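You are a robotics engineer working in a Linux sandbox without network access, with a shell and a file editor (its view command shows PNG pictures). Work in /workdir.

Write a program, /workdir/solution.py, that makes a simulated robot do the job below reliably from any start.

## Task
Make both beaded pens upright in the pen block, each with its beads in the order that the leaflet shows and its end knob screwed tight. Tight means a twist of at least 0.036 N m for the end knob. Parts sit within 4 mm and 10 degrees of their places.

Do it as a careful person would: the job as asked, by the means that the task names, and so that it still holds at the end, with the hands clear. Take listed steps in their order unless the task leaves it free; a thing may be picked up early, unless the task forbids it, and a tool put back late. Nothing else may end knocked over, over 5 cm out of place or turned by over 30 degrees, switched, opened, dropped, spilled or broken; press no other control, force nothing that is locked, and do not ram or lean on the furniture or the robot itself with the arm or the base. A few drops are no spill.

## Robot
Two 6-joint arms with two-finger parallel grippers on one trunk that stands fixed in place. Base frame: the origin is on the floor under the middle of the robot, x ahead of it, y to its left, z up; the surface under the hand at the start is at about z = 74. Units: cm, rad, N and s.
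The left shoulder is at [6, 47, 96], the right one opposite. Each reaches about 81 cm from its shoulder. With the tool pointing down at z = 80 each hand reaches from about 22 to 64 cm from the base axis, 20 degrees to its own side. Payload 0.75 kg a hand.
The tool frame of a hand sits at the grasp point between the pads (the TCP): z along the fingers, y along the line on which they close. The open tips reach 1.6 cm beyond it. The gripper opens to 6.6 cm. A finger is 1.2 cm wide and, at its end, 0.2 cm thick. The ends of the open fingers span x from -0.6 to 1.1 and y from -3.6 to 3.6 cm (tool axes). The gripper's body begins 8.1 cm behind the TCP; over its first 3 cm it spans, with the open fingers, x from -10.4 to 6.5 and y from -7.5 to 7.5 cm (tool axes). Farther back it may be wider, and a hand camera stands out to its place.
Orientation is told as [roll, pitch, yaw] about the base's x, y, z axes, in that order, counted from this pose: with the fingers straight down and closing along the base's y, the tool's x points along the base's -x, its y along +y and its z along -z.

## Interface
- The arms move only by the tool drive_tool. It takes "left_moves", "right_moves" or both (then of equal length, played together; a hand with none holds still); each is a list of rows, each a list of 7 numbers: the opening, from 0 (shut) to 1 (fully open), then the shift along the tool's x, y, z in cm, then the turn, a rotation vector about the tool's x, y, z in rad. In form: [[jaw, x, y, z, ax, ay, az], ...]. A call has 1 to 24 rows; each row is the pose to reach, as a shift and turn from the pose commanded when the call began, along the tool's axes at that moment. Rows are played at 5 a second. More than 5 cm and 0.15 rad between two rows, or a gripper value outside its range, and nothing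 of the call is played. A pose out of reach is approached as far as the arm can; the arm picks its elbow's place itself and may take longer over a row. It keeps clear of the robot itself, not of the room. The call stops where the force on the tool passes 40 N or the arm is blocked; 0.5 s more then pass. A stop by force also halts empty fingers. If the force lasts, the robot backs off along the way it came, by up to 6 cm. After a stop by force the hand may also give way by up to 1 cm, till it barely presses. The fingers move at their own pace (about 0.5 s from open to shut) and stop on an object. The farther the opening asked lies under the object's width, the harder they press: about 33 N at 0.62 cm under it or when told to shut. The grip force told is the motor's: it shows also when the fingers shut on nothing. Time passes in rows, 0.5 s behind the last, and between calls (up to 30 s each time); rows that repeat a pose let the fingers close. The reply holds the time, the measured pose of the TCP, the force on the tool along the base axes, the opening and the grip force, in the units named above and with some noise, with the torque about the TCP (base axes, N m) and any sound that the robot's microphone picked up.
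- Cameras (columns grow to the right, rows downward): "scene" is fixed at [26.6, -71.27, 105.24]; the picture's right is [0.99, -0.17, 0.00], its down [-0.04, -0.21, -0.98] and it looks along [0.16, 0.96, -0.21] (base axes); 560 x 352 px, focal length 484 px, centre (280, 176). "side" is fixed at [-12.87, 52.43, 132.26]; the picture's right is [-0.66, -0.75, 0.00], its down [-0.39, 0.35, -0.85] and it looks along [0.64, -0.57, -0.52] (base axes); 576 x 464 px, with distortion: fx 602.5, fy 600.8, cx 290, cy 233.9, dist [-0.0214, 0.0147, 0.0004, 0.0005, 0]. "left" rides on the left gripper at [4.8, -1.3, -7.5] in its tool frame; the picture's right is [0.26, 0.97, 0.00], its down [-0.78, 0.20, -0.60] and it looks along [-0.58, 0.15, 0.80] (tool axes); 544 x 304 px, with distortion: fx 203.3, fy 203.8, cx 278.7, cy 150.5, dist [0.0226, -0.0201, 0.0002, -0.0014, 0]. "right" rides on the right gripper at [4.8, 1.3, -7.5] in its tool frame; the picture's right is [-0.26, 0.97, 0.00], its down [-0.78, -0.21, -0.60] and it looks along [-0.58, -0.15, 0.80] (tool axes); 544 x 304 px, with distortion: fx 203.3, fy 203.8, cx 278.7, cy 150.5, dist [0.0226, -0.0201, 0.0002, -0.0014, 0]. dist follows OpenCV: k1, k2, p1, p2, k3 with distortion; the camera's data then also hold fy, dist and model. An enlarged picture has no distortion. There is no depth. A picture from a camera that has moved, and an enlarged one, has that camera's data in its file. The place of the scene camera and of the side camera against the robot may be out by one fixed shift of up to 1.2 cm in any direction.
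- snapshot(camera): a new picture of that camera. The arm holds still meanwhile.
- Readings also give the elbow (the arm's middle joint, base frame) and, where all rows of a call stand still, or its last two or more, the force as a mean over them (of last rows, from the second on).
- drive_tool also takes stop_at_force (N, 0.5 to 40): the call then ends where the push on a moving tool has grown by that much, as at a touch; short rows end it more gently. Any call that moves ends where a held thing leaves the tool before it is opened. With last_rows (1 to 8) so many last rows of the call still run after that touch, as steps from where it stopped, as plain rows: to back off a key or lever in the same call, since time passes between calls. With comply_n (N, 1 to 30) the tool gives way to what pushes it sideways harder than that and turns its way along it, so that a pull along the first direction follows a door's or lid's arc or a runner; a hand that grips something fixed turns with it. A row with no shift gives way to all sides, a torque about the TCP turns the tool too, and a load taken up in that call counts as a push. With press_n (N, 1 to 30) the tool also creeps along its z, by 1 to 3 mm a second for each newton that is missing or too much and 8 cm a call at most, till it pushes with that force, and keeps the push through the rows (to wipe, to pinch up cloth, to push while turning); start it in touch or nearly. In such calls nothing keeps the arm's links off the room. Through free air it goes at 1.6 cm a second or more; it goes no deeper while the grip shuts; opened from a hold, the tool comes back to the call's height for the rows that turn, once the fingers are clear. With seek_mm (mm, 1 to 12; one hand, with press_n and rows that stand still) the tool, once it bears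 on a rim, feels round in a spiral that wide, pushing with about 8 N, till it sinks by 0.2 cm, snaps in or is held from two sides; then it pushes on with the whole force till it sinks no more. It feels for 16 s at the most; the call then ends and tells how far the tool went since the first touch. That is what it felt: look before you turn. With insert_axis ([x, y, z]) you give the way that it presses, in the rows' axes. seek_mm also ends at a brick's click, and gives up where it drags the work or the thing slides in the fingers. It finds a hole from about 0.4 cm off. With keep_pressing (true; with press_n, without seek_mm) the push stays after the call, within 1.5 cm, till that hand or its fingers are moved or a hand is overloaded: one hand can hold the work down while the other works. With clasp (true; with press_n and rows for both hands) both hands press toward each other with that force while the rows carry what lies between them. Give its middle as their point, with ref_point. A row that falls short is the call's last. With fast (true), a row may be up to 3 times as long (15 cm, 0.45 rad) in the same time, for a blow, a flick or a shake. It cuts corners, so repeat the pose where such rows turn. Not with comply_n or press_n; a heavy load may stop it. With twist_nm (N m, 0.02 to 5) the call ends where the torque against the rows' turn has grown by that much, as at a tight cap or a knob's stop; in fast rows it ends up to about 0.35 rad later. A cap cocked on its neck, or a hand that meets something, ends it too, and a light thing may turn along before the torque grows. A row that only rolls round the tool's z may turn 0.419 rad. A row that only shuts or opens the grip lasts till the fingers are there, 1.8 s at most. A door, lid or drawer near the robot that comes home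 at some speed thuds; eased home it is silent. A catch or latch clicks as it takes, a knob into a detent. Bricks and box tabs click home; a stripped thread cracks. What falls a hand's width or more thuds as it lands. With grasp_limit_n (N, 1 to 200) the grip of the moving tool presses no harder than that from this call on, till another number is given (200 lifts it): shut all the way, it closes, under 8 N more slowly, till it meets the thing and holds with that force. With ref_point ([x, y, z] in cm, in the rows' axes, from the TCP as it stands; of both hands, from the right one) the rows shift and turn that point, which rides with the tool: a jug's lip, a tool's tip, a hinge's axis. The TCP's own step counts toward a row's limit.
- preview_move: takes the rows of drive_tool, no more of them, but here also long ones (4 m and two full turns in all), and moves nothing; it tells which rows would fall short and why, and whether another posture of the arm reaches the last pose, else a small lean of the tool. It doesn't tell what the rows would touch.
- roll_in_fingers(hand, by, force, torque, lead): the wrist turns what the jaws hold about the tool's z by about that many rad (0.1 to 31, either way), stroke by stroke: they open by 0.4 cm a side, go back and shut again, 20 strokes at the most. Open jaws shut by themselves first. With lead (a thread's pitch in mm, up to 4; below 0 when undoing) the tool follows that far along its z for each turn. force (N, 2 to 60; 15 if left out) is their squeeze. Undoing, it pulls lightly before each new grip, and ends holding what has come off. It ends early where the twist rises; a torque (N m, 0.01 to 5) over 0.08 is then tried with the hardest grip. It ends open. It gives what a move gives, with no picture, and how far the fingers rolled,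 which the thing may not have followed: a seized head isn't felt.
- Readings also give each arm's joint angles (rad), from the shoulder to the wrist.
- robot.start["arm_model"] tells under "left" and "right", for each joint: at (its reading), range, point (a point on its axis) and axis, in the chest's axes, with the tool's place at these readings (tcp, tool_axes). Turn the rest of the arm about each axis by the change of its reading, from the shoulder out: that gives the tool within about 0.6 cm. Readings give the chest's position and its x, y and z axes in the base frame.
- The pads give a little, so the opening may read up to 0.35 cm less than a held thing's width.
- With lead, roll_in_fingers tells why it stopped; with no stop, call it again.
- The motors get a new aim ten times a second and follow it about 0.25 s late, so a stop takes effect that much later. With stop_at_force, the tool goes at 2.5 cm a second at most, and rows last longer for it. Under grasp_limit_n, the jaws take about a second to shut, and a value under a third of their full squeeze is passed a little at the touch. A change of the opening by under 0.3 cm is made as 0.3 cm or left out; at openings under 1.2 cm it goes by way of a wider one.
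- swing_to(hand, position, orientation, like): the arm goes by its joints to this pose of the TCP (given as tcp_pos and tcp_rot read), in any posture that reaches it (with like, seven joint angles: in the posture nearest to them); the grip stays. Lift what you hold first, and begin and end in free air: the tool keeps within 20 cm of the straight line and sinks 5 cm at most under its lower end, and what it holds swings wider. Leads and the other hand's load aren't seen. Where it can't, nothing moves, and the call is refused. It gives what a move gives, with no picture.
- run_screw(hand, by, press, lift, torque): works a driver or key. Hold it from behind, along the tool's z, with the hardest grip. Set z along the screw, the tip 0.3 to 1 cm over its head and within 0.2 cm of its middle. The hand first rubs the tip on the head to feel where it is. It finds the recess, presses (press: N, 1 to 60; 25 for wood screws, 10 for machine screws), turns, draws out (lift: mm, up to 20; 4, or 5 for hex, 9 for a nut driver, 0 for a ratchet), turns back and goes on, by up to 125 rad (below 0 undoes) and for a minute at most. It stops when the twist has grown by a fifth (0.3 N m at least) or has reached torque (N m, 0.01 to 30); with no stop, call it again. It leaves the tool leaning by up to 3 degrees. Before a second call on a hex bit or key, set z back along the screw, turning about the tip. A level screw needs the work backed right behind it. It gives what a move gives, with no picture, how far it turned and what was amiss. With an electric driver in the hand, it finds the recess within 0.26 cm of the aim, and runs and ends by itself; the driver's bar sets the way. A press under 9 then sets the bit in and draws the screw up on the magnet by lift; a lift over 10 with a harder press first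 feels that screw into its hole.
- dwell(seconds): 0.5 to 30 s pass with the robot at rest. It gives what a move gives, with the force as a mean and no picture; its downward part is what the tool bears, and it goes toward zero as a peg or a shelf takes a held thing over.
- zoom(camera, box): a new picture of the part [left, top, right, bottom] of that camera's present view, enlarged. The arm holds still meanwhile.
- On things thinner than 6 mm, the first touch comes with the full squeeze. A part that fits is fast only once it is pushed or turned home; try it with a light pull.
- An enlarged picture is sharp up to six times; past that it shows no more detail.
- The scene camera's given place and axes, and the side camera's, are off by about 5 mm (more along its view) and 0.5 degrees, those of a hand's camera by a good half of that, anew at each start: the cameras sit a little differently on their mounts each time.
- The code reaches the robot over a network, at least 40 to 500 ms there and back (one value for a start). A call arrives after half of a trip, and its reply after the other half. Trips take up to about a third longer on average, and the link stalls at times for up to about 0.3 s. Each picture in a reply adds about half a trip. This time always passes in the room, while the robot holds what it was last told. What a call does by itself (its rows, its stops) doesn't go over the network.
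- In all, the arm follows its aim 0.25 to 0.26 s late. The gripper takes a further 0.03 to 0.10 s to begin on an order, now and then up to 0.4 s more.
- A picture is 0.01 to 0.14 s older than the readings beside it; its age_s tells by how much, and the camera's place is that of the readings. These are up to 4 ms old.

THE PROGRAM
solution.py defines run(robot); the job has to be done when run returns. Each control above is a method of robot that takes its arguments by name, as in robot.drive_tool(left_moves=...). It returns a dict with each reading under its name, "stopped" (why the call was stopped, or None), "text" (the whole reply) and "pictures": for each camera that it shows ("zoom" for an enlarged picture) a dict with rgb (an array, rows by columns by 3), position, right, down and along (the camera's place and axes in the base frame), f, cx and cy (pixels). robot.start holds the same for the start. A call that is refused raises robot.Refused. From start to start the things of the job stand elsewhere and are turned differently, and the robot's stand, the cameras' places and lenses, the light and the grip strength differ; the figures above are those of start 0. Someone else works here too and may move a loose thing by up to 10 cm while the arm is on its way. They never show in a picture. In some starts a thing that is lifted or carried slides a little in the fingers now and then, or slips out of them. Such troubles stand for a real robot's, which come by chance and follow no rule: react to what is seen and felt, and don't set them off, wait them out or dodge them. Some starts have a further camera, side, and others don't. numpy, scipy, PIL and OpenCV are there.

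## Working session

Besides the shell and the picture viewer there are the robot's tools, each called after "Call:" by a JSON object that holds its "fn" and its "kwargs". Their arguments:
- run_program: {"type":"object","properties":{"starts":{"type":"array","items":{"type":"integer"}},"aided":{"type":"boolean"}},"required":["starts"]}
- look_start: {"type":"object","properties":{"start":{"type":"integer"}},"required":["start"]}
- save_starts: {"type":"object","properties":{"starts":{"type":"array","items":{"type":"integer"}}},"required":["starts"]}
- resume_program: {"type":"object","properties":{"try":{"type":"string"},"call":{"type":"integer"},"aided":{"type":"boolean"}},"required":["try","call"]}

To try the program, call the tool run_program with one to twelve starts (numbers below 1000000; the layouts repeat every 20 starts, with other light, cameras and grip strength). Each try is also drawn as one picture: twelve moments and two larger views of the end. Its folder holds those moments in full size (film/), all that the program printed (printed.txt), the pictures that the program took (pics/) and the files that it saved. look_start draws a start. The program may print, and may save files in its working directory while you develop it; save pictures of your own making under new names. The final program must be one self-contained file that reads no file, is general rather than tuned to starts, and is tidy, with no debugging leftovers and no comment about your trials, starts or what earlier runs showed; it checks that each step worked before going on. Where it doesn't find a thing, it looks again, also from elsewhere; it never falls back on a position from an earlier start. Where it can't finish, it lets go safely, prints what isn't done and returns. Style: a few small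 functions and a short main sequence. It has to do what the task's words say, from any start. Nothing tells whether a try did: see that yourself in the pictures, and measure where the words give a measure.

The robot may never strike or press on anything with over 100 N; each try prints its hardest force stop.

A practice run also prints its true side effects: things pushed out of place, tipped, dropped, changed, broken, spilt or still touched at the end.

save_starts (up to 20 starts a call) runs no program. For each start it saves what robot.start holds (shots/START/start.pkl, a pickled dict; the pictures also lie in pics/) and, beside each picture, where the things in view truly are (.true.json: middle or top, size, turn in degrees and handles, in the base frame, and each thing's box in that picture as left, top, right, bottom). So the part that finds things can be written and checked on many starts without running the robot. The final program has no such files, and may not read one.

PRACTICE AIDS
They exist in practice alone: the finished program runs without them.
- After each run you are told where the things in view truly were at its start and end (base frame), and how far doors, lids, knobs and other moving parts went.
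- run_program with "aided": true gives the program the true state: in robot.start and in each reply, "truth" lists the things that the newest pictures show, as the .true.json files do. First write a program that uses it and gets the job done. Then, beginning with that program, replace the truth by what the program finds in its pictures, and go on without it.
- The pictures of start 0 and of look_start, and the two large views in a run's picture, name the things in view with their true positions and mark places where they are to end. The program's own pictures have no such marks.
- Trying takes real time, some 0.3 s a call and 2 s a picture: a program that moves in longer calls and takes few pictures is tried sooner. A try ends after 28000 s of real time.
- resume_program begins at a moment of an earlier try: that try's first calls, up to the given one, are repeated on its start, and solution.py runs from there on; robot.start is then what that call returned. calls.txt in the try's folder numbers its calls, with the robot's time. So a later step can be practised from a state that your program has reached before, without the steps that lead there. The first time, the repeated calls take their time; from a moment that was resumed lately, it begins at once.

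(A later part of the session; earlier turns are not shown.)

```bash
cd /workdir; cat dev/vis.py
```

```text
# ---------------------------------------------------------------- parts and how they look

# hue, its tolerance, least and most saturation
COLOURS = dict(purple=(283, 25, .27, 1.1), green=(105, 20, .38, 1.1), red=(2, 9, .56, 1.1), blue=(214, 16, .33, 1.1),
               yellow=(48, 10, .55, 1.1), orange=(26, 8, .63, 1.1), pink=(-14, 14, .22, .57), gold=(39, 13, .63, 1.1),
               teal=(170, 20, .35, 1.1), wood=(20, 16, .3, .75), white=(None, None, -.1, .3))
SHADES = {'dark': -2, 'bright': 1}
BLACK = np.log(45)


def likeness(rgb, colour):
    """How well each pixel has a colour, from 0 to 1."""
    hue, tolerance, least, most = COLOURS[colour]
    h, s, v = cv2.split(cv2.cvtColor(rgb.astype(np.float32) / 255, cv2.COLOR_RGB2HSV))
    if hue is None:
        tint = np.abs(1 - rgb[..., ::2].sum(2) / (2.0 * rgb[..., 1] + 2))
        tone = np.minimum((.065 - tint) / .04, (v - .35) / .1).astype(np.float32)
    else:
        tone = (tolerance - np.abs((h - hue + 180) % 360 - 180)) / (.6 * tolerance)
    return np.clip(np.minimum.reduce([tone, (s - least) / .08, (most - s) / .08, (v - .16) / .08]) + .5, 0, 1)


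def lathe(profile, sides=24):
    """The corners of a body of revolution about z, from its (radius, height) pairs."""
    angles = np.arange(sides) * 2 * np.pi / sides
    return np.array([(r * np.cos(a), r * np.sin(a), z) for r, z in profile for a in angles], np.float32)


def outlines(corners, count=56):
    """Points and outward normals spread along the convex hulls of many sets of pixels."""
    angles = np.arange(40, dtype=np.float32) * np.float32(np.pi / 20) + np.float32(.03)
    extreme = (np.stack([np.cos(angles), np.sin(angles)], 1) @ corners.transpose(0, 2, 1)).argmax(2)
    rows = np.arange(len(corners))[:, None]
    hull = corners[rows, extreme]
    sides = np.roll(hull, -1, 1) - hull
    lengths = np.sqrt((sides ** 2).sum(2)) + 1e-5
    ends = lengths.cumsum(1) / lengths.sum(1, keepdims=True)
    marks = (np.arange(count) + .5) / count
    side = np.searchsorted((ends + rows).ravel(), marks + rows) - 40 * rows
    along = sides[rows, side] / lengths[rows, side, None]
    back = (ends[rows, side] - marks) * lengths.sum(1, keepdims=True)
    return hull[rows, side] + sides[rows, side] - along * back[..., None], along[..., ::-1] * [1, -1]


def edge_scores(layers, colour, points, across, blur):
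    """How well a picture's layers change, across some points, as at the rim of a piece of some colour."""
    inner, outer = (cv2.remap(layers, np.float32(points + side * across), None, cv2.INTER_LINEAR) for side in (-1, 1))
    change = inner - outer
    if colour in SHADES:
        return np.tanh(SHADES[colour] * change[..., :3].mean(2))
    contrast = np.sqrt((change[..., :3] ** 2).sum(2))
    unhidden = np.minimum(inner, outer)[..., :3].max(2) > BLACK
    return (contrast / (contrast + .25) + min(blur / .04, 1) * change[..., 3]) / 2 * unhidden


def rate(views, part, centres, axes, blur):
    """How well a part's outlines, at each of many poses, lie on edges of the right colours.

    A part is a list of convex pieces: corners, colour, weight, and the end of the axis from which alone it shows.
    """
    total = np.zeros(len(centres))
    for view, (corners, colour, weight, face) in itertools.product(views, part):
        middle = centres.mean(0) + axes[0] @ corners.mean(0)
        step = max(blur * view.f / norm(middle - view.place), 1.3)
        pixels = view.project(centres[:, None] + corners @ axes.transpose(0, 2, 1))
        points, normals = outlines(pixels.reshape(len(centres), -1, 2).astype(np.float32))
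        score = edge_scores(view.layers(colour, step), colour, points, step * normals, blur)
        facing = np.clip(4 * face * (axes[:, :, 2] * unit(view.place - centres)).sum(1) - .6, 0, 1) if face else 1
        total += weight * facing * score.mean(1)
    return total / len(views)


def fit(views, part, centre, axes, shift, swing, frame=None):
    """Moves a part from a guess onto its outlines in the views; gives its centre, axes and score.

    shift and swing tell how far off the guess may be: along its own axes or those of a frame, and about its own.
    """
    random, frame = np.random.default_rng(0), axes if frame is None else frame
    spread = np.r_[np.ones(3) * shift, np.ones(3) * swing]
    mean, root = np.zeros(6), np.eye(6)
    for blur in np.repeat(np.geomspace(max(np.max(shift) / 2, .04), .01, 6), 3):
        tries = mean + random.standard_normal((160, 6)) @ root
        centres = centre + (tries[:, :3] * spread[:3]) @ frame.T
        turned = axes @ Rotation.from_rotvec(tries[:, 3:] * spread[3:]).as_matrix()
        scores = rate(views, part, centres, turned, blur) - .004 * (tries ** 2).sum(1)
        best = tries[np.argsort(-scores)[:20]]
        root = np.linalg.cholesky(.75 * (best - mean).T @ (best - mean) / len(best) + .25 * root.T @ root).T
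        mean = best.mean(0)
    centre, axes = centre + frame @ (mean[:3] * spread[:3]), axes @ turn(mean[3:] * spread[3:])
    return centre, axes, rate(views, part, centre[None], axes[None], .03)[0]


def ball(radius, height):
    angles = np.linspace(-1, 1, 9) * np.arcsin(height / 2 / radius)
    return lathe(zip(radius * np.cos(angles), radius * np.sin(angles)), 18)


def bead(body, colour, depth):
    """A body with the dark mouth of a bore at each end."""
    return [(body, colour, 1, 0)] + [(lathe([(.175, face * depth)], 12), 'dark', .5, face) for face in (1, -1)]


FACETED = lathe([(.52, -.745), (.97, -.355), (.97, .355), (.52, .745)], 6)
SPACER = lathe([(.59, -.5), (.715, -.365), (.715, .365), (.59, .5)], 16)
KNOB = [(lathe([(.632, -.6), (.632, .44), (.413, .7)], 12), None, 1, 0),
        (lathe([(.632, .44), (.413, .7)], 12), None, 1, 0),
        (lathe([(.413, .7)], 12), 'bright', .7, 1)]
HOLE = [(lathe([(.65, 0)]), 'dark', 1, 0)]
BARE_ROD = [(lathe([(.15, -.3), (.15, .3)], 12), None, 1, 0)]
BEADS = {c: bead(ball(.8, 1.43), c, .6) for c in ('purple', 'red', 'blue', 'pink')}
BEADS.update({c: bead(ball(1.05, 1.93), c, .875) for c in ('white', 'orange')})
BEADS.update({c: bead(FACETED, c, .655) for c in ('green', 'yellow')})
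BEADS['gold'] = bead(SPACER, 'gold', .43) + [(lathe([(.59, .5)], 16), None, .5, 1)]
BEADS['knob'] = KNOB
RADIUS = {name: norm(pieces[0][0][:, :2], axis=1).max() for name, pieces in BEADS.items()}
HALF = dict(purple=.715, red=.715, blue=.715, pink=.715, white=.965, orange=.965, green=.745, yellow=.745,
            gold=.5, knob=.68)      # half of each part's length along its bore


def fit_loose(views, name, centre):
    """Finds a bead or a knob that may lie any way up; gives its centre and axes."""
    part = BEADS[name]
    radius = norm(part[0][0], axis=1).mean()
    turns = Rotation.random(1500, 0).as_matrix()
    found = [fit(views, part, centre, np.eye(3), .45, [0, 0, .4])]
    centre = fit(views, [(ball(radius, 1.9 * radius), part[0][1], 1, 0)], centre, np.eye(3), .45, 0)[0]
    found.append(fit(views, part, centre, np.eye(3), .1, [0, 0, .4]))
    for axes in turns[np.argsort(-rate(views, part, np.tile(centre, (len(turns), 1)), turns, .07))[:3]]:
        found.append(fit(views, part, centre, axes, .08, .12))
    centre, axes, _ = max(found, key=lambda f: f[2] + .05 * (f[1][2, 2] > .9999))
    return centre, axes @ about(0, np.pi * (axes[2, 2] < 0 and name != 'knob'))


def filled(view, thing):
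    """The share of a bead's outline that is filled with its colour."""
    mask = np.zeros(view.rgb.shape[:2], np.uint8)
    corners = view.project(thing.centre + .85 * thing.pieces()[0] @ thing.axes.T)
    cv2.fillConvexPoly(mask, cv2.convexHull(corners.astype(np.int32)), 1)
    return cv2.mean(likeness(view.rgb, thing.name), mask)[0]


def scores(views, part, centre, axes):
    """How well a part at a pose shows in each view."""
    return np.array([rate([view], part, centre[None], axes[None], .03)[0] for view in views])
```

```bash
cd /workdir; sed -n 1,450p dev/act.py
```

```text
# ---------------------------------------------------------------- choosing grasps

LEANS = np.arange(-4, 7) * .15
GRASPS = attitudes(HEADINGS, LEANS)
ALL_GRASPS = np.vstack([GRASPS @ about(2, spin) for spin in (0, -.45, .45, -.8, .8)])
SIDE_GRASPS = attitudes(HEADINGS, [1.15, 1.25, 1.35])
FINGERTIP = np.array([.32, 0, 1.7])
SQUEEZE = 25
STROKE = 2.7        # the last joint rolls between plus and minus this to turn a knob
PEN_LEANS = np.arange(-.55, -.1, .07)
PEN_PAD, PEN_GRIP = np.array([.3, 0, .9]), -1.8      # where a pen lies in the tool's frame; where on the pen
BEAD_PAD, KNOB_PAD = np.array([.35, 0, 1.25]), np.array([.05, 0, 1.35])
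MOST_LEAN = .02, .02, .02, .02, .025, .025, .04, .04, .12       # round by round; .025 puts a knob 4 mm off its place
KNOB_HIGH, KNOB_LOW = 8.65, 8.3     # where a knob sits along its pen as its thread catches, and when it is tight


def pad(part):
    """Where a part is to lie in the tool's frame; a knob, on the axis about which the hand rolls."""
    return KNOB_PAD if part.name == 'knob' else BEAD_PAD


def gape(part):
    return 2 * RADIUS[part.name] + .9


def above_floor(places, axes, floor, opening):
    """Raises poses of the tool till the open fingertips are off the surface below."""
    lowest = places[:, 2] + axes[:, 2] @ FINGERTIP - np.abs(axes[:, 2, :2]) @ [.52, opening / 2]
    return places + (floor + .15 - lowest).clip(0)[:, None] * UP


def grasps(room, arm, part, axes):
    """The tool's places on a loose part in some attitudes, and their costs."""
    floor = BLOCK_TOP if part.bottom() > BLOCK_TOP - .5 else min(part.bottom(), BOARD + .1)
    wanted, closing = part.centre - axes @ pad(part), axes[:, :, 1] @ part.axes
    places = above_floor(wanted, axes, floor, gape(part))
    cost = room.cost(arm, places, axes, gape(part)) + .3 * room.cost(arm, places + 3.5 * UP, axes, gape(part))
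    if part.name in ('green', 'yellow'):
        cost += 1.5 * np.cos(3 * bearing(closing)) ** 2
    return places, cost + 3 * closing[:, 2] ** 2 + np.abs(axes[:, 2, 1]) * (5 + 30 * (places - wanted)[:, 2])


def hardship(bench, room, part):
    """What the best grasp on a loose part costs."""
    return min(grasps(room, arm, part, ALL_GRASPS)[1].min() for arm in bench.arms)


def by_lean(cost):
    return cost.reshape(len(HEADINGS), -1).min(0)


def tilts(part, axes, bores):
    """How far from upright a part is in each of some attitudes, for each way its bore may lie in the hand."""
    rise = axes[:, 2] @ bores.T
    return np.arccos((rise if part.name == 'knob' else np.abs(rise)).clip(-1, 1))


def free_spots(bench, room):
    """Some places on the mat with nothing near, from the middle outward."""
    on_mat = (cv2.erode(cv2.dilate(bench.mat, disc(.3)), disc(2)) > 0) & (XS[:, None] > bench.front + 3)
    clear = on_mat & (room.layers[..., 6] < TABLE + .1)
    spots = CELLS[::12, ::12][clear[::12, ::12]]
    return spots[np.argsort(norm(spots - [37, 0], axis=1))[:40:3]]


def choose(bench, part, onward, aside):
    """The best arm, place and axes to grasp a part with, and a spot to take it to first, if it needs one.

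    onward tells for each arm what each of the LEANS costs in the work that the part is fetched for.
    """
    room, room_later = bench.room([part]), bench.room([part], bench.block.finished(bench.pens))
    picks = {arm: grasps(room, arm, part, ALL_GRASPS) for arm in bench.arms}
    options = [(1e9, None, 0, None)]
    for arm, work in onward.items() if part.axes[2, 2] > .97 and not aside else ():
        total = picks[arm][1][:len(GRASPS)] + np.tile(work, len(HEADINGS))
        options.append((total.min(), arm, total.argmin(), None))
    askew = tilts(part, GRASPS[:len(LEANS)], part.axes[:, 2] @ ALL_GRASPS)
    for spot in free_spots(bench, room_later) if min(o[0] for o in options) > 3.5 else ():
        there = Thing(part.name, np.append(spot, TABLE + HALF[part.name]))
        puts = {arm: by_lean(grasps(room_later, arm, there, GRASPS)[1]) for arm in bench.arms}
        later = 2.5 + min((puts[arm] + work).min() for arm, work in onward.items())
        for arm in bench.arms:
            total = picks[arm][1] + (puts[arm][:, None] + 5 * askew ** 2).min(0) + later
            options.append((total.min(), arm, total.argmin(), spot))
    _, arm, best, spot = min(options, key=lambda o: o[0])
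    return (arm, picks[arm][0][best], ALL_GRASPS[best], spot) if arm else (None,) * 4


def holding(room, arm, centre):
    """What it costs an arm to hold an upright pen at some point by its barrel, in each of the SIDE_GRASPS."""
    aside = wrap(bearing(SIDE_GRASPS[:, :, 2]) - bearing(centre - arm.shoulder))
    return room.cost(arm, centre + PEN_GRIP * UP - SIDE_GRASPS @ PEN_PAD, SIDE_GRASPS, 3) + .3 * aside ** 2


def upright_poses(arm, centre):
    """The tool's places and axes, all round, that hold its thing upright at a point."""
    axes = about(2, HEADINGS) @ righting(arm.hold[1][:, 2])
    return centre - axes @ arm.hold[0], axes


def best_upright(room, arm, centres, opening):
    """The best axes in which to hold a thing upright on its way through some points."""
    cost = sum(room.cost(arm, *upright_poses(arm, centre), opening) for centre in centres)
    if not np.isfinite(cost.min()):
        raise Trouble(f'the {arm.name} arm cannot hold the {arm.held} upright at {centres[0].round(1)}')
    return upright_poses(arm, centres[0])[1][cost.argmin()]


# ---------------------------------------------------------------- looking closely

def examine(bench, arm, part):
    """Looks at a loose part from several sides till its place and its bore are clear; tells whether it is there."""
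    views, shape = bench.two_looks(arm, part.centre, 2.2, .5), part.shape()
    while True:
        centre, axes = fit_loose(views, part.name, part.centre)
        outline, ends = scores(views, shape[:1], centre, axes), scores(views, shape[1:], centre, axes)
        seen = (outline + ends).mean() > .52 if part.name == 'knob' else outline.max() > .3
        if not seen or not .3 < centre[2] - TABLE < (3 if part.centre[2] < BLOCK_TOP else 5.4):
            return False
        part.centre, part.axes = centre, axes
        if len(views) == 4 or outline.min() > .55 * outline.max() and ends.max() > .25:
            return outline[-2:].max() > .1
        views.append(peek(bench.room(), arm, centre, 2.2, .8, [view.place for view in views]))


def whereabouts(bench, part):
    """Puts a loose part where it was last seen, then at each of its likeliest places in a new look around."""
    if part.centre is not None:
        yield
    views = bench.look_around()
    for spot in bench.find_loose(views, part)[:4]:
        part.centre, part.axes = spot, np.eye(3)
        bench.map_rest(views)
        yield


def locate(bench, part, plan):
    """Finds a loose part; gives the arm that saw it."""
    for _ in whereabouts(bench, part):
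        arm = plan()[0] or bench.nearest(part.centre)
        if norm(part.centre - arm.shoulder) < 80 and examine(bench, arm, part):
            part.is_at(part.centre, part.axes)
            return arm
        part.missed += (part.centre,)
    raise Trouble(f'the {part} is not to be found')


def fit_held(arm, shape, point, radius, swing):
    """Finds the thing in a hand near where it should be, or farther off if it shows much better there.

    Gives how far it lies from there across the camera's line of sight and along it, and its axes.
    """
    view = arm.look(point, radius)
    centre, axes = arm.carried(view.q)
    ray = unit(point - view.place)
    across = unit(np.cross(arm.pose()[1][:, 1], ray))
    frame = np.array([across, np.cross(ray, across), ray]).T
    near = fit([view], shape, centre, axes, [.08, .05, .2], [swing, swing, .25], frame)
    far = fit([view], shape, centre, axes, [.3, .05, .2], [8 * swing, 8 * swing, .25], frame)
    found, axes, score = far if far[2] > max(near[2] + .1, .3) else near
    if score < .1 or arm.shut:
        raise Trouble(f'the {arm.held} is not as it should be in the hand')
    along = ray * ((found - centre) @ ray)
    return found - centre - along, along, axes


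def check_pen_hold(arm):
    """Sees how a pen lies between the fingers."""
    centre, axes = arm.carried()
    across, along, axes = fit_held(arm, arm.held.shape(), centre - 3.5 * axes[:, 2], 5, .025)
    arm.take(arm.held, centre + across + along * (1 if norm(across) > .4 else .25), axes)


def check_hold(arm):
    """Sees where a bead or a knob lies between the fingers; a small shift is only partly believed."""
    centre, axes = arm.carried()
    across, along, _ = fit_held(arm, [piece for piece in arm.held.shape() if not piece[3]], centre, 1.4, 0)
    arm.take(arm.held, centre + (across + along if norm(across) > .15 else .6 * across), axes)


# ---------------------------------------------------------------- taking and putting down

def come_down(arm, point, place, axes, below=0.0, **options):
    """Brings a point of the tool straight down to where it is at a pose, or below; tells whether nothing held it up."""
    arm.follow([arm.reach(place + 1.5 * UP, axes)], pace=1)
    return arm.sink(point, place + axes @ point, below, **options)


def touch_down(arm, place, axes):
    if not come_down(arm, FINGERTIP, place, axes, slack=.2) and arm.pose()[0][2] > place[2] + .5:
        raise Trouble(f'the {arm.name} hand has met something on its way down')


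def grasp(arm, thing):
    """Shuts the fingers on a thing, which centres it between them."""
    opening = arm.opening
    arm.grip(0, SQUEEZE)
    if arm.shut or arm.width > opening - .3:
        raise Trouble(f'the fingers did not close on the {thing}')
    arm.take(thing, thing.centre, thing.axes)
    arm.hold[0][1] = 0


def straddle(bench, arm, place, axes, opening):
    """Brings the open fingers down on both sides of a thing."""
    arm.opening = opening
    travel(bench.room(), bench.use(arm), arm.reach(place + 3.5 * UP, axes))
    touch_down(arm, place, axes)


def pick(bench, arm, thing, place, axes, opening):
    straddle(bench, arm, place, axes, opening)
    grasp(arm, thing)
    arm.glide(arm.pose()[0] + 3.2 * UP, axes)


def is_wedged(part):
    """Tells whether a part hangs on a peg of the board; only the spacers sit loosely on theirs."""
    return part.name != 'gold' and .25 < part.bottom() - BOARD < 1.2


def ease_off(bench, arm, part, place, axes):
    """Eases a wedged part down off its peg with a light grip, since a pull would lift the board with it."""
    straddle(bench, arm, place, axes, gape(part))
    arm.grip(0, 7)
    arm.glide(place - .4 * UP, axes, touching=True)
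    arm.grip(gape(part))
    arm.glide(place + 3.5 * UP, axes, touching=True)
    part.centre = None


def back_off(bench, arm):
    """Takes a hand clear of its work, and opens it unless it holds something."""
    if arm.held and arm.shut:
        arm.release(3.2)
    elif not arm.held and not arm.opening:
        arm.grip(3.2)
    place, axes = arm.pose()
    ends = [bench.on_pen(pen, PEN_END) for pen in bench.pens if pen is not arm.held]
    ends = [end[2] + 4.5 for end in ends if norm((end - place)[:2]) < 3]
    rise = max([4 * (place[2] < 90), *(ends - place[2])])
    if rise > 1:
        way = UP - 5 * axes[:, 2] if ends and not arm.held and axes[2, 2] > -.5 else rise * UP
        arm.glide(place + way, axes, pace=1.2, short=True, rest=2, touching=True)


def put_down(bench, arm, spot):
    """Sets the bead or knob in a hand on the mat, as nearly upright as the hand can."""
    part, room = arm.held, bench.room()
    bore = arm.hold[1][:, 2]
    axes = np.vstack([GRASPS, *(about(2, HEADINGS) @ righting(sign * bore) for sign in (1, -1))])
    askew = tilts(part, axes, bore)
    height = TABLE + .08 + np.where(askew < .15, HALF[part.name], RADIUS[part.name])
    places = np.c_[np.tile(spot, (len(axes), 1)), height] - axes @ arm.hold[0]
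    places = above_floor(places, axes, TABLE, gape(part))
    cost = room.cost(arm, places, axes, gape(part)) + 10 * askew ** 2
    place, axes = places[cost.argmin()], axes[cost.argmin()]
    travel(room, arm, arm.reach(place + 3.5 * UP, axes))
    touch_down(arm, place, axes)
    arm.release(gape(part) + .4)
    arm.glide(place + 4 * UP, axes)
    part.axes = np.eye(3)


def fetch(bench, part, onward, aside=False):
    """Takes a part up for some work, by way of a free spot if it lies askew or out of the way; gives the arm.

    With aside, it is only taken to such a spot.
    """
    plan = functools.partial(choose, bench, part, onward, aside)
    for tried in range(9):
        looked = locate(bench, part, plan)
        arm, place, axes, spot = plan()
        if arm is None:
            uncover(bench, part)
        elif arm is looked and is_wedged(part) and tried < 4:
            ease_off(bench, arm, part, place, axes)
        elif arm is looked:
            pick(bench, arm, part, place, axes, gape(part))
            if spot is not None:
                put_down(bench, arm, spot)
            if spot is None or aside:
                return arm
    raise Trouble(f'there is no way to take the {part} upright')


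def bring_forward(bench, part):
    """Moves a part that the standing pens would hide to a free spot."""
    if part.centre is None:
        return
    now, later = (hardship(bench, bench.room([part], pens), part) for pens in ((), bench.block.finished(bench.pens)))
    if later > now + 1.5:
        fetch(bench, part, {arm: 4 * (LEANS - .3) ** 2 for arm in bench.arms}, aside=True)


# ---------------------------------------------------------------- standing the pens in the block

def examine_pen(bench, arm, pen):
    """Measures a pen that lies, whichever way round."""
    views = bench.two_looks(arm, pen.point(-2.5), 5.5, .35)
    ways = [(pen.centre, pen.axes), (pen.point(-7), pen.axes @ about(0, np.pi))]
    centre, axes, score = max((fit(views, pen.shape(), *way, .45, [.06, .06, 0]) for way in ways), key=lambda f: f[2])
    if score < .5:
        raise Trouble(f'the {pen} is not where it was')
    pen.centre, pen.axes = centre, axes


def pen_grasps(room, arm, centre, heading, rolls=(0,)):
    """For each of the PEN_LEANS: the tool's place, axes and cost on a lying pen, at the best of some rolls about it."""
    roll, lean = lattice(rolls, PEN_LEANS).T
    axes, floor = about(2, heading) @ about(0, roll) @ attitude(0, lean), max(centre[2] - 1.36, TABLE)
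    places = above_floor(centre + PEN_GRIP * about(2, heading)[:, 0] - axes @ PEN_PAD, axes, floor, 2.6)
    cost = room.cost(arm, places, axes, 2.4) + room.cost(arm, places + 3.5 * UP, axes, 2.4) + 15 * roll ** 2
    best = cost.reshape(len(rolls), -1).argmin(0) * len(PEN_LEANS) + np.arange(len(PEN_LEANS))
    return places[best], axes[best], cost[best]


def beds(bench, room):
    """Where a pen may be laid on the mat: its centres and headings."""
    for *spot, heading in lattice(np.arange(30, 52, 3), np.arange(-12, 20, 3), HEADINGS[::2]):
        centre = np.append(spot, TABLE + .56)
        shaft = centre + 2.5 * UP + np.outer(np.linspace(-9, 9, 13), about(2, heading)[:, 0])
        if room.distance(shaft).min() > 2.9 and shaft[:, 0].min() > bench.front + 1:
            yield centre, heading


def choose_for_pen(bench, pen):
    """The best arm, place and axes to take a lying pen with, and a bed to lay it on for the other arm, if need be."""
    room, upright = bench.room([pen]), attitudes(HEADINGS, np.pi / 2 + PEN_LEANS)
    rolls = np.arange(-3, 4) * .12
    picks = {arm: pen_grasps(room, arm, pen.centre, bearing(pen.axes[:, 2]), rolls) for arm in bench.arms}
    places = bench.block.stand(pen) + PEN_GRIP * UP - upright @ PEN_PAD
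    inserts = {arm: by_lean(sum(room.cost(arm, places + z * UP, upright, 2.4) for z in (0, 5))) for arm in bench.arms}
    options = [(picks[arm][2] + inserts[arm], arm, None) for arm in bench.arms]
    for bed in beds(bench, room) if min(o[0].min() for o in options) > 12 else ():
        there = {arm: pen_grasps(room, arm, *bed)[2] for arm in bench.arms}
        later = 5 + min((there[arm] + inserts[arm]).min() for arm in bench.arms)
        options += [(picks[arm][2] + there[arm] + later, arm, bed) for arm in bench.arms]
    total, arm, bed = min(options, key=lambda o: o[0].min())
    if not np.isfinite(total.min()):
        raise Trouble(f'no arm can take the {pen} to its hole')
    return arm, picks[arm][0][total.argmin()], picks[arm][1][total.argmin()], bed


def lay_down(bench, arm, bed=None):
    """Lays the pen in a hand on a bed, or on the handiest one."""
    pen, room = arm.held, bench.room()
    choice = [bed] if bed else sorted(beds(bench, room), key=lambda b: pen_grasps(room, arm, *b)[2].mean())
    centre, heading = first(choice, f'room for the {pen}')
    axes = attitude(heading, np.arcsin(arm.hold[1][2, 2]) + .05 * bool(pen.beads))
    place = centre + (.1 + .35 * bool(pen.beads)) * UP - axes @ arm.hold[0]
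    place = above_floor(place[None], axes[None], TABLE, 2.4)[0]
    travel(room, bench.use(arm), arm.reach(place + 4 * UP, axes))
    touch_down(arm, place, axes)
    arm.release(2.4)
    arm.glide(place + 4 * UP, axes)


def find_hole(bench, arm, pen):
    hole = bench.block.hole(pen)
    views = bench.two_looks(arm, hole, 2.2, .45)
    centre, axes, _ = fit(views, HOLE, hole, np.eye(3), [.6, .6, .3], 0)
    if scores(views, HOLE, centre, axes).min() < .4:
        raise Trouble(f'the hole for the {pen} is not where it was')
    bench.move_block(bench.block.centre + (centre - hole) * [1, 1, 0])
    return centre


def insert(bench, arm, pen):
    """Stands the pen in a hand in its hole."""
    hole = find_hole(bench, arm, pen)
    check_pen_hold(arm)
    stand = hole + (PEN_END - SUNK) * UP
    axes = best_upright(bench.room(), arm, [stand, stand + 5 * UP], 2.4)
    travel(bench.room(), arm, arm.reach(stand + 6 * UP - axes @ arm.hold[0], axes), rest=2)
    check_pen_hold(arm)
    axes = righting(axes @ arm.hold[1][:, 2]) @ axes
    place = stand - axes @ arm.hold[0]
    come_down(arm, arm.hold[0] - PEN_END * arm.hold[1][:, 2], place + SUNK * UP, axes, SUNK - .15, force=5, slack=.2)
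    if arm.carried()[0][2] > stand[2] + .8:
        raise Trouble(f'the {pen} does not go into its hole')
    pen.standing = True
    leave_standing(bench, arm)


def leave_standing(bench, arm):
    """Lets go of a pen in its hole, and sees that it stands there."""
    pen, hole = arm.held, bench.block.hole(arm.held)
    arm.release(3.2)
    back_off(bench, arm)
    view = peek(bench.room(), arm, pen.point(-2.5), 3.5, 1.15)
    stand = np.append(pen.centre[:2], bench.block.stand(pen)[2])
    if fit([view], pen.shape(), stand, pen.axes, [.2, .2, .3], [.04, .04, 0])[2] < .3:
        raise Trouble(f'the {pen} does not stand in its hole')
    bench.move_block(bench.block.centre + (pen.point(SUNK - PEN_END) - hole) * [.5, .5, 0])


def size_up(bench, arm, pen):
    """Pictures of a pen in the block from two sides, and its centre and axes."""
    arm.opening = 6.6
    views = bench.two_looks(arm, bench.on_pen(pen, 3), 7, 1.1)
    return views, *fit(views, pen.whole(), *bench.pose_of(pen), [.3, .3, .1], [.04, .04, 0])[:2]


def inspect(bench, pen):
    """Looks at a pen in the block; gives how many beads show in their places, from the barrel up, and its lean."""
    views, centre, axes = size_up(bench, bench.nearest(pen.centre), pen)
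    beads = [Thing(name, centre + pen.seat(k) * axes[:, 2], axes) for k, name in enumerate(pen.beads)]
    shown = [max(filled(view, bead) for view in views) > .2 for bead in beads]
    return (shown + [False]).index(False), axes[:, 2] * [1, 1, 0]


def stand_pen(bench, pen):
    """Stands a pen in its hole if it lies; beads that it has lost meanwhile count as loose again."""
    for _ in range(3):
        if not pen.standing:
            examine_pen(bench, choose_for_pen(bench, pen)[0], pen)
            arm, place, axes, bed = choose_for_pen(bench, pen)
            pick(bench, arm, pen, place, axes, 2.6)
            pen.has_lain = True
            if bed:
                check_pen_hold(arm)
                lay_down(bench, arm, bed)
            else:
                insert(bench, arm, pen)
    if not pen.standing:
        raise Trouble(f'there is no way to take the {pen} to its hole')
    if pen.has_lain and pen.beads and not pen.capped:
        count = inspect(bench, pen)[0]
        bench.loose += [Thing(name) for name in pen.beads[count:]]
        del pen.beads[count:]
    pen.has_lain = False


def level_with_block(bench):
    """Takes the height of the block's top as the measure for both arms' heights."""
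    pen = bench.pens[0]
    rise = BLOCK_TOP - find_hole(bench, bench.nearest(bench.block.hole(pen)), pen)[2]
    for arm in bench.arms:
        arm.errors[10] += rise


# ---------------------------------------------------------------- threading

def threading_way(pen, part):
    """Where a bead hovers over the rod, and how far down it is taken."""
    half, seat = HALF[part.name], pen.seat(len(pen.beads))
    return PEN_END + half + 2, max(seat + .15, min(seat + .8, PEN_END - half - .7))
```

```bash
cd /workdir; sed -n 450,881p dev/act.py
```

```text
    return PEN_END + half + 2, max(seat + .15, min(seat + .8, PEN_END - half - .7))


def threading_costs(bench, pen, part):
    """For each arm, what it costs to thread a bead that is held at each of the LEANS."""
    room, liking = bench.room([pen]), np.where(LEANS < .1, np.inf, 4 * (LEANS - .3) ** 2)
    places = [bench.on_pen(pen, z) - GRASPS @ BEAD_PAD for z in threading_way(pen, part)]
    return {arm: by_lean(sum(room.cost(arm, p, GRASPS, 3) for p in places)) + liking for arm in bench.arms}


def come_over(bench, arm, pen, place, axes):
    """Brings a hand to a pose over a pen; gives close pictures of the pen's end from two sides, and the pen's pose."""
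    room, camera = bench.room(), [place + axes @ arm.mount[0]]
    wide = [peek(room, arm, bench.on_pen(pen, 1), 5.5, .9, camera)]
    close = [peek(room, arm, bench.on_pen(pen, PEN_END), 1.8, .7, camera)]
    end = bench.on_pen(pen, PEN_END)
    travel(room, arm, arm.reach(place, axes), rest=3)
    wide.append(arm.look(bench.on_pen(pen, 3), 5))
    close.append(arm.look(end - .3 * UP, 1.6))
    close[0].place = close[0].place + bench.on_pen(pen, PEN_END) - end      # an arm that holds the pen creeps
    shift = [.35, .35, .2 if bench.holder else .05]
    return close, *fit(wide, pen.whole(), *bench.pose_of(pen), shift, [.04, .04, 0])[:2]


def hover_over_rod(bench, arm, pen, axes):
    """Brings the part in a hand over a pen's rod; gives where that ends."""
    out_of_sight = [max(1 - 3 * np.arccos(-.9999 * axes[2, 2]), 0), 0, 0]
    place = bench.on_pen(pen, PEN_END) + (HALF[arm.held.name] + 2) * UP - axes @ (arm.hold[0] + out_of_sight)
    views, centre, pen_axes = come_over(bench, arm, pen, place, axes)
    check_hold(arm)
    rough = centre + PEN_END * pen_axes[:, 2]
    tip, pen_axes, _ = fit(views, pen.end(), rough, pen_axes, .1, [.01, .01, 0])
    if scores(views, pen.end(), tip, pen_axes).min() < .35 or norm(tip - rough) > .4:
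        raise Trouble(f'the rod of the {pen} is not to be seen')
    return tip


def slip_over(bench, arm, pen):
    """Gets the bead in a hand onto a rod with no more than a light push; gives the rod's end and the tool's axes."""
    for _ in range(3):
        axes = best_upright(bench.room([pen]), arm, [bench.on_pen(pen, z) for z in threading_way(pen, arm.held)], 3)
        tip = hover_over_rod(bench, arm, pen, axes)
        axes = righting(axes @ arm.hold[1][:, 2]) @ axes
        if come_down(arm, arm.hold[0], tip + HALF[arm.held.name] * UP - axes @ arm.hold[0], axes, .65):
            return tip, axes
        arm.glide(arm.pose()[0] + 3 * UP, axes)
    raise Trouble(f'the {arm.held} does not go onto the rod')


def slide_down(bench, arm, pen, tip, axes):
    """Takes the bead in a hand down a rod and lets it go; gives a picture of where it should then sit."""
    bead, stand, low = arm.held, bench.block.stand(pen), threading_way(pen, arm.held)[1]
    for z, pace in ((max(low, PEN_END - HALF[bead.name] - 1.5), .4), (low, .6)):
        centre = np.append(stand[:2] + (tip - stand)[:2] * (z / PEN_END) ** 2, tip[2] - PEN_END + z)
        arm.glide(centre - axes @ arm.hold[0], axes, pace=pace, touching=True)
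    arm.release(3.4)
    arm.play([arm.aim] * 2)
    bead.centre[2] = tip[2] - PEN_END + pen.seat(len(pen.beads))
    return arm.look(bead.centre, 2)


def is_seated(views, bead):
    """Tells whether a bead shows where it should sit, rather than the bare rod."""
    centre, axes, score = fit(views, bead.shape()[:1], bead.centre, bead.axes, [.25, .25, .1], [.03, .03, .5])
    bare = fit(views, BARE_ROD, bead.centre, np.eye(3), [.2, .2, 0], 0)[2]
    return score > bare + .1 and max(filled(view, Thing(bead.name, centre, axes)) for view in views) > .3


def thread(bench, pen):
    bead, seated = bench.next_part(pen), False
    arm = fetch(bench, bead, threading_costs(bench, pen, bead))
    try:
        seated = is_seated([slide_down(bench, arm, pen, *slip_over(bench, arm, pen))], bead)
    except Stopped:
        if not arm.shut:
            raise
    back_off(bench, arm)
    bead.centre, bead.axes = bench.on_pen(pen, pen.seat(len(pen.beads))), np.eye(3)
    if not seated and not is_seated(bench.two_looks(arm, bead.centre, 2, 1), bead):
        raise Trouble(f'the {bead} is not on its pen')
    pen.beads.append(bead.name)
    bench.loose.remove(bead)


def bead_up(bench, pen, count):
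    """Sees to it that a pen stands in the block with so many of its beads on."""
    stand_pen(bench, pen)
    while len(pen.beads) < count:
        thread(bench, pen)


# ---------------------------------------------------------------- the knobs

def choose_for_closing(bench, pen):
    """The arm that holds a pen, its axes for that, the arm that turns the knob, and where the pen is held meanwhile.

    The turning hand must point straight down; a pen that it cannot reach so is lifted nearer.
    """
    def turning(centre):
        places = np.tile(centre, (len(down), 1))
        return sum(np.sort(room.cost(turner, places + z * UP, down, 2.4))[-3] for z in (9.6, 13))

    room, stand, down, options = bench.room([pen]), bench.block.stand(pen), attitude(HEADINGS[::3], 0), []
    for holder, turner in itertools.permutations(bench.arms):
        options.append((holding(room, holder, stand) + turning(stand), holder, turner, None))
        lifting = holding(room, holder, stand) + holding(room, holder, stand + 5 * UP) + 6
        for work in lattice(np.arange(32, 50, 4), np.arange(-12, 13, 4), [stand[2] + 1.5, stand[2] + 5.5]):
            if room.distance(work + np.outer([-6, -3, 0], UP)).min() > 3.4:
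                there = np.tile(by_lean(holding(room, holder, work)), len(HEADINGS)) + turning(work)
                options.append((lifting + there + .03 * norm(work - stand), holder, turner, work))
    total, holder, turner, work = min(options, key=lambda o: o[0].min())
    if not np.isfinite(total.min()):
        raise Trouble(f'no arm can hold the {pen}')
    return holder, SIDE_GRASPS[total.argmin()], turner, work


def hold_pen(bench, arm, pen, axes):
    """Grips a standing pen by its barrel."""
    views = bench.two_looks(arm, pen.point(-2.5), 3.5, 1.15)
    pen.centre, pen.axes, score = fit(views, pen.shape(), pen.centre, np.eye(3), [.4, .4, .1], [.04, .04, 0])
    if score < .4:
        raise Trouble(f'the {pen} is not where it was')
    place, way_out = pen.point(PEN_GRIP) - axes @ PEN_PAD, UP / 4.5 - axes[:, 2]
    arm.opening = 3.2
    travel(bench.room(), arm, arm.reach(place + 4.5 * way_out, axes))
    arm.glide(place + 1.5 * way_out, axes)
    for back in (.9, .4, .1, 0):
        arm.nudge(PEN_PAD, pen.point(PEN_GRIP) + back * way_out)
    grasp(arm, pen)


def lift_out(arm):
    arm.held.standing = False
    arm.glide(arm.pose()[0] + 5 * UP, pace=.5, touching=True)
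    check_pen_hold(arm)


def carry_to(bench, arm, work):
    """Takes the pen in a hand upright to where it is to be closed."""
    room, (places, axes) = bench.room(), upright_poses(arm, work)
    radial = attitude(bearing(work - arm.shoulder), 1.25)[:, 2]
    best = (room.cost(arm, places, axes, 1.2) + .6 * norm(axes[:, :, 2] - radial, axis=1) ** 2).argmin()
    travel(room, arm, arm.reach(places[best], axes[best]))
    arm.glide(arm.pose()[0] + .5 * UP, rest=3)      # after a rise, the joints' friction bears a push from above


def measure_end(holder, point, height):
    """Corrects how the pen lies in a hand by where its point at some height was seen; gives its axes."""
    centre, axes = holder.carried()
    axes = righting(unit(point - centre - PEN_GRIP * axes[:, 2])).T
    holder.take(holder.held, point - height * axes[:, 2], axes)
    return axes


def straight_down(arm, point, roll):
    """The tool's axes straight over a point, with the last joint at some reading."""
    q = arm.reach(point + 4 * UP, attitude(bearing(point - arm.shoulder), 0))
    return arm.pose(np.append(q[:5], roll))[1]


def stays_on(turner, holder):
    """Draws a hand up with a light grip; tells whether the knob has stayed with the pen."""
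    gap = turner.pose()[0][2] - holder.pose()[0][2]
    turner.grip(0, 6)
    turner.glide(turner.pose()[0] + 3 * UP, rest=3, touching=True)
    return turner.shut or turner.pose()[0][2] - holder.pose()[0][2] < gap + 1.4


def start_knob(bench, turner, pen):
    """Sets the knob in a hand on the rod, and turns it till its thread has caught."""
    for _ in range(4):
        axes = straight_down(turner, bench.on_pen(pen, PEN_END), .2 - STROKE)
        tip = hover_over_rod(bench, turner, pen, axes)
        axes = measure_end(bench.holder, tip, PEN_END) @ axes
        bore = turner.hold[0] - HALF['knob'] * turner.hold[1][:, 2]
        come_down(turner, bore, tip - axes @ bore, axes, .6, force=2.5)
        turner.roll(STROKE)
        if stays_on(turner, bench.holder):
            return
        turner.grip(0, SQUEEZE)
    raise Trouble('the knob does not catch its thread')


def cap(bench, turner, pen):
    """Starts the knob in a hand on a pen; one that leaves the fingers meanwhile is looked for on the pen first."""
    with contextlib.suppress(Slipped):
        start_knob(bench, turner, pen)
    bench.loose.remove(turner.held)
    pen.capped = True
    turner.release(3.2)
    back_off(bench, turner)


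def reach_for_knob(bench, turner, pen):
    """Sees that the knob is on a pen, and brings the open fingers down beside it."""
    turner.grip(2.4)
    knob = bench.on_pen(pen, KNOB_HIGH)
    axes = straight_down(turner, knob, -STROKE)
    views, middle, pen_axes = come_over(bench, turner, pen, knob + 3 * UP - axes @ KNOB_PAD, axes)
    centre, _, score = fit(views, KNOB, middle + KNOB_HIGH * pen_axes[:, 2], pen_axes, [.15, .15, .2], [.02, .02, .25])
    if fit(views, pen.end(), middle + PEN_END * pen_axes[:, 2], pen_axes, .15, [.02, .02, 0])[2] > score + .45:
        pen.capped = False
        bench.loose.append(Thing('knob', last=knob))
    if score < .5 or not pen.capped:
        raise Trouble(f'the knob is not to be seen on the {pen}')
    axes = measure_end(bench.holder, centre, KNOB_HIGH) @ axes
    come_down(turner, KNOB_PAD, centre - axes @ KNOB_PAD, axes, .15, slack=.15)


def screw(bench, turner, pen):
    """Turns a knob down its thread, stroke by stroke, till the twist rises twice in a row."""
    turned, seated = 0, 0
    while seated < 2:
        if turned > 60:
            raise Trouble('the knob does not get tight')
        turner.roll(0 if seated else -STROKE)
        for _ in range(5):
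            if norm(turner.miss(KNOB_PAD, bench.on_pen(pen, KNOB_LOW)) * [1, 1, .55]) > .14:
                turner.nudge(KNOB_PAD, bench.on_pen(pen, KNOB_LOW))
        turner.grip(0, SQUEEZE)
        if not .9 < turner.width < 1.4:
            raise Trouble('the fingers did not close on the knob')
        before = turner.q[5]
        seated = seated + 1 if turner.roll(STROKE, .12 if seated else .4, twist_nm=.05 if seated else .04) else 0
        turned += turner.q[5] - before
        turner.grip(2.4)
    pen.closed = True
    back_off(bench, turner)


def close(bench, pen):
    """Screws the knob onto a pen, which the other hand holds meanwhile."""
    bead_up(bench, pen, 5)
    if pen.closed:
        return
    holder, axes, turner, work = choose_for_closing(bench, pen)
    if not pen.capped:
        fetch(bench, bench.next_part(pen), {turner: np.where(LEANS == 0, 0, np.inf)})
    hold_pen(bench, holder, pen, axes)
    if work is not None:
        lift_out(holder)
        carry_to(bench, holder, work)
    check_pen_hold(holder)
    bench.holder = holder
    if not pen.capped:
        cap(bench, turner, pen)
    reach_for_knob(bench, turner, pen)
    screw(bench, turner, pen)
    bench.park(turner)
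    put_away(bench, holder)


# ---------------------------------------------------------------- a part that has rolled behind the block

def handle(bench, pen, shift):
    """The cost, the arm and the tool's axes for drawing the block along by a pen that stands in it."""
    block, others = bench.block.drawn(pen, shift), [other for other in bench.pens if other is not pen]
    now, later = bench.room([pen]), bench.room([bench.block, *bench.pens], [block, *block.finished(others)])
    costs = {a: holding(now, a, bench.block.stand(pen)) + holding(later, a, block.stand(pen)) for a in bench.arms}
    arm = min(costs, key=lambda a: costs[a].min())
    return costs[arm].min(), arm, SIDE_GRASPS[costs[arm].argmin()]


def draw_block(bench, pen, shift):
    """Slides the block along by a pen that stands in it."""
    cost, arm, axes = handle(bench, pen, shift)
    if not np.isfinite(cost):
        raise Trouble('no arm can draw the block along')
    hold_pen(bench, arm, pen, axes)
    goal = arm.pose()[0] + shift
    arm.glide(goal, pace=.5, touching=True)
    for _ in range(2):
        arm.nudge(np.zeros(3), goal)
    block = bench.block.drawn(pen, shift - arm.miss(np.zeros(3), goal) * [1, 1, 0])
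    bench.block.axes = block.axes
    bench.move_block(block.centre)
    leave_standing(bench, arm)
    bench.look_around()


def uncover(bench, part):
    """Draws the block aside where that lets a hand get at a part."""
    moving, options = [bench.block, *bench.pens], []
    taken = (bench.room(moving).layers[..., 0] > TABLE + .3) & (bench.block.footprint(.6) == 0)
    for pen, length, heading in itertools.product(bench.pens, (4.5, 8), HEADINGS[::3]):
        shift = length * about(2, heading)[:, 0]
        block = bench.block.drawn(pen, shift)
        if pen.standing and shift[0] < 2.5 and not block.footprint(.5)[taken].any():
            room = bench.room([part, *moving], [block, *block.finished(bench.pens)])
            options.append((hardship(bench, room, part) + handle(bench, pen, shift)[0] + .5 * length, pen, shift))
    _, pen, shift = first(sorted((o for o in options if o[0] < np.inf), key=lambda o: o[0]), f'way to take the {part}')
    bench.home = bench.home or Block('block', bench.block.centre, bench.block.axes)
    draw_block(bench, pen, shift)


def put_block_back(bench):
    """Draws a block that has been drawn aside back again, each time by the pen that is farther from its place."""
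    for _ in range(4 if bench.home else 0):
        shifts = {pen: bench.home.hole(pen) - bench.block.hole(pen) for pen in bench.pens}
        pen = max(shifts, key=lambda p: norm(shifts[p]))
        if norm(shifts[pen]) > 1.6:
            stand_pen(bench, pen)
            draw_block(bench, pen, shifts[pen])


# ---------------------------------------------------------------- the job

def put_away(bench, arm):
    """Leaves what a hand holds: a pen in its hole, anything else on the mat."""
    bench.holder = None
    if not isinstance(arm.held, Pen):
        put_down(bench, bench.use(arm), first(free_spots(bench, bench.room()), f'room for the {arm.held}'))
    elif arm.held.standing:
        leave_standing(bench, arm)
    else:
        insert(bench, arm, arm.held)


def let_go(bench):
    """After trouble: gets the hands clear of their work and empties them, a pen first."""
    for arm in sorted(bench.arms, key=lambda a: isinstance(a.held, Pen)):
        if isinstance(arm.held, Pen) and arm.held.standing:
            arm.release(3.2)
        if arm is not bench.holder or not arm.held or arm.shut:
            back_off(bench, arm)
        if bench.holder and arm is not bench.holder:
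            bench.park(arm)
    bench.holder = None
    for arm in sorted(bench.arms, key=lambda a: not isinstance(a.held, Pen)):
        try:
            if arm.held:
                put_away(bench, arm)
        except Trouble:
            back_off(bench, arm)
            if not isinstance(arm.held, Pen):
                raise
            lay_down(bench, arm)


def recover(bench):
    if bench.block.centre is not None:
        let_go(bench)
        bench.look_around()


def attempt(step, bench, *things):
    for tried in range(5):
        try:
            if tried:
                recover(bench)
            return step(bench, *things)
        except Trouble as trouble:
            print(trouble)
    raise Trouble('Trying again does not help.')


def lean_of(bench, pen):
    """Sees that a finished pen has all its beads in order; gives how it leans."""
    stand_pen(bench, pen)
    count, lean = inspect(bench, pen)
    if count < len(pen.beads):
        raise Trouble(f'the {pen.beads[count]} bead does not show in its place on the {pen}')
    return lean


def set_upright(bench, pen, aim):
    """Turns a pen in its hole till it points along an aim; one hand holds it and the other sees how it leans."""
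    arm, axes, watcher, _ = choose_for_closing(bench, pen)
    hold_pen(bench, arm, pen, axes)
    arm.glide(arm.pose()[0] + .2 * UP, rest=3)
    bench.holder = arm
    axes = size_up(bench, watcher, pen)[2]
    arm.take(pen, bench.on_pen(pen, PEN_GRIP) - PEN_GRIP * axes[:, 2], axes)
    foot, goal = arm.hold[0] + PEN_FOOT * arm.hold[1][:, 2], bench.on_pen(pen, PEN_FOOT)
    bench.park(watcher)
    bench.holder = None
    for _ in range(6):
        if norm(arm.carried()[1][:, 2] - aim) > .003:
            axes = righting(aim).T @ righting(arm.carried()[1][:, 2]) @ arm.pose()[1]
            arm.follow([arm.reach(goal - axes @ foot, axes)], rest=2)
    leave_standing(bench, arm)


def straighten(bench):
    """Sets the finished pens upright while they lean, each time a little away from where they have fallen to."""
    aims = {}
    for most in MOST_LEAN:
        leans = {pen: lean_of(bench, pen) for pen in bench.pens}
        leaning = [pen for pen in bench.pens if norm(leans[pen]) > most]
        if not leaning:
            return
        for pen in leaning:
            aims[pen] = unit(aims[pen] - .005 * unit(leans[pen])) if pen in aims else UP
            set_upright(bench, pen, aims[pen])
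    raise Trouble('a pen leans in its hole')


def build(bench):
    attempt(Bench.look_around, bench)
    attempt(level_with_block, bench)
    for part in bench.loose:
        attempt(bring_forward, bench, part)
    for pen in sorted(bench.pens, key=lambda p: -norm(bench.block.hole(p) - bench.nearest(p.centre).shoulder)):
        attempt(stand_pen, bench, pen)
    for count, pen in itertools.product(range(1, 6), bench.pens):
        attempt(bead_up, bench, pen, count)
    for pen in bench.pens:
        attempt(close, bench, pen)
    attempt(put_block_back, bench)
    attempt(straighten, bench)


def report(bench):
    for pen in bench.pens:
        left = ['to be stood in the block'] * (not pen.standing)
        left += [f'its {name} bead' for name in LEAFLET[pen.name][len(pen.beads):]]
        left += ['its knob screwed tight'] * (not pen.closed)
        print(f'The {pen} ' + ('still needs ' + ', '.join(left) if left else 'is made') + '.')


def run(robot):
    bench = Bench(robot)
    try:
        build(bench)
    except Trouble as trouble:
        print(trouble)
        with contextlib.suppress(Trouble):
            if bench.block.centre is not None:
                let_go(bench)
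    with contextlib.suppress(Trouble):
        bench.park(*bench.arms)
    report(bench)
```

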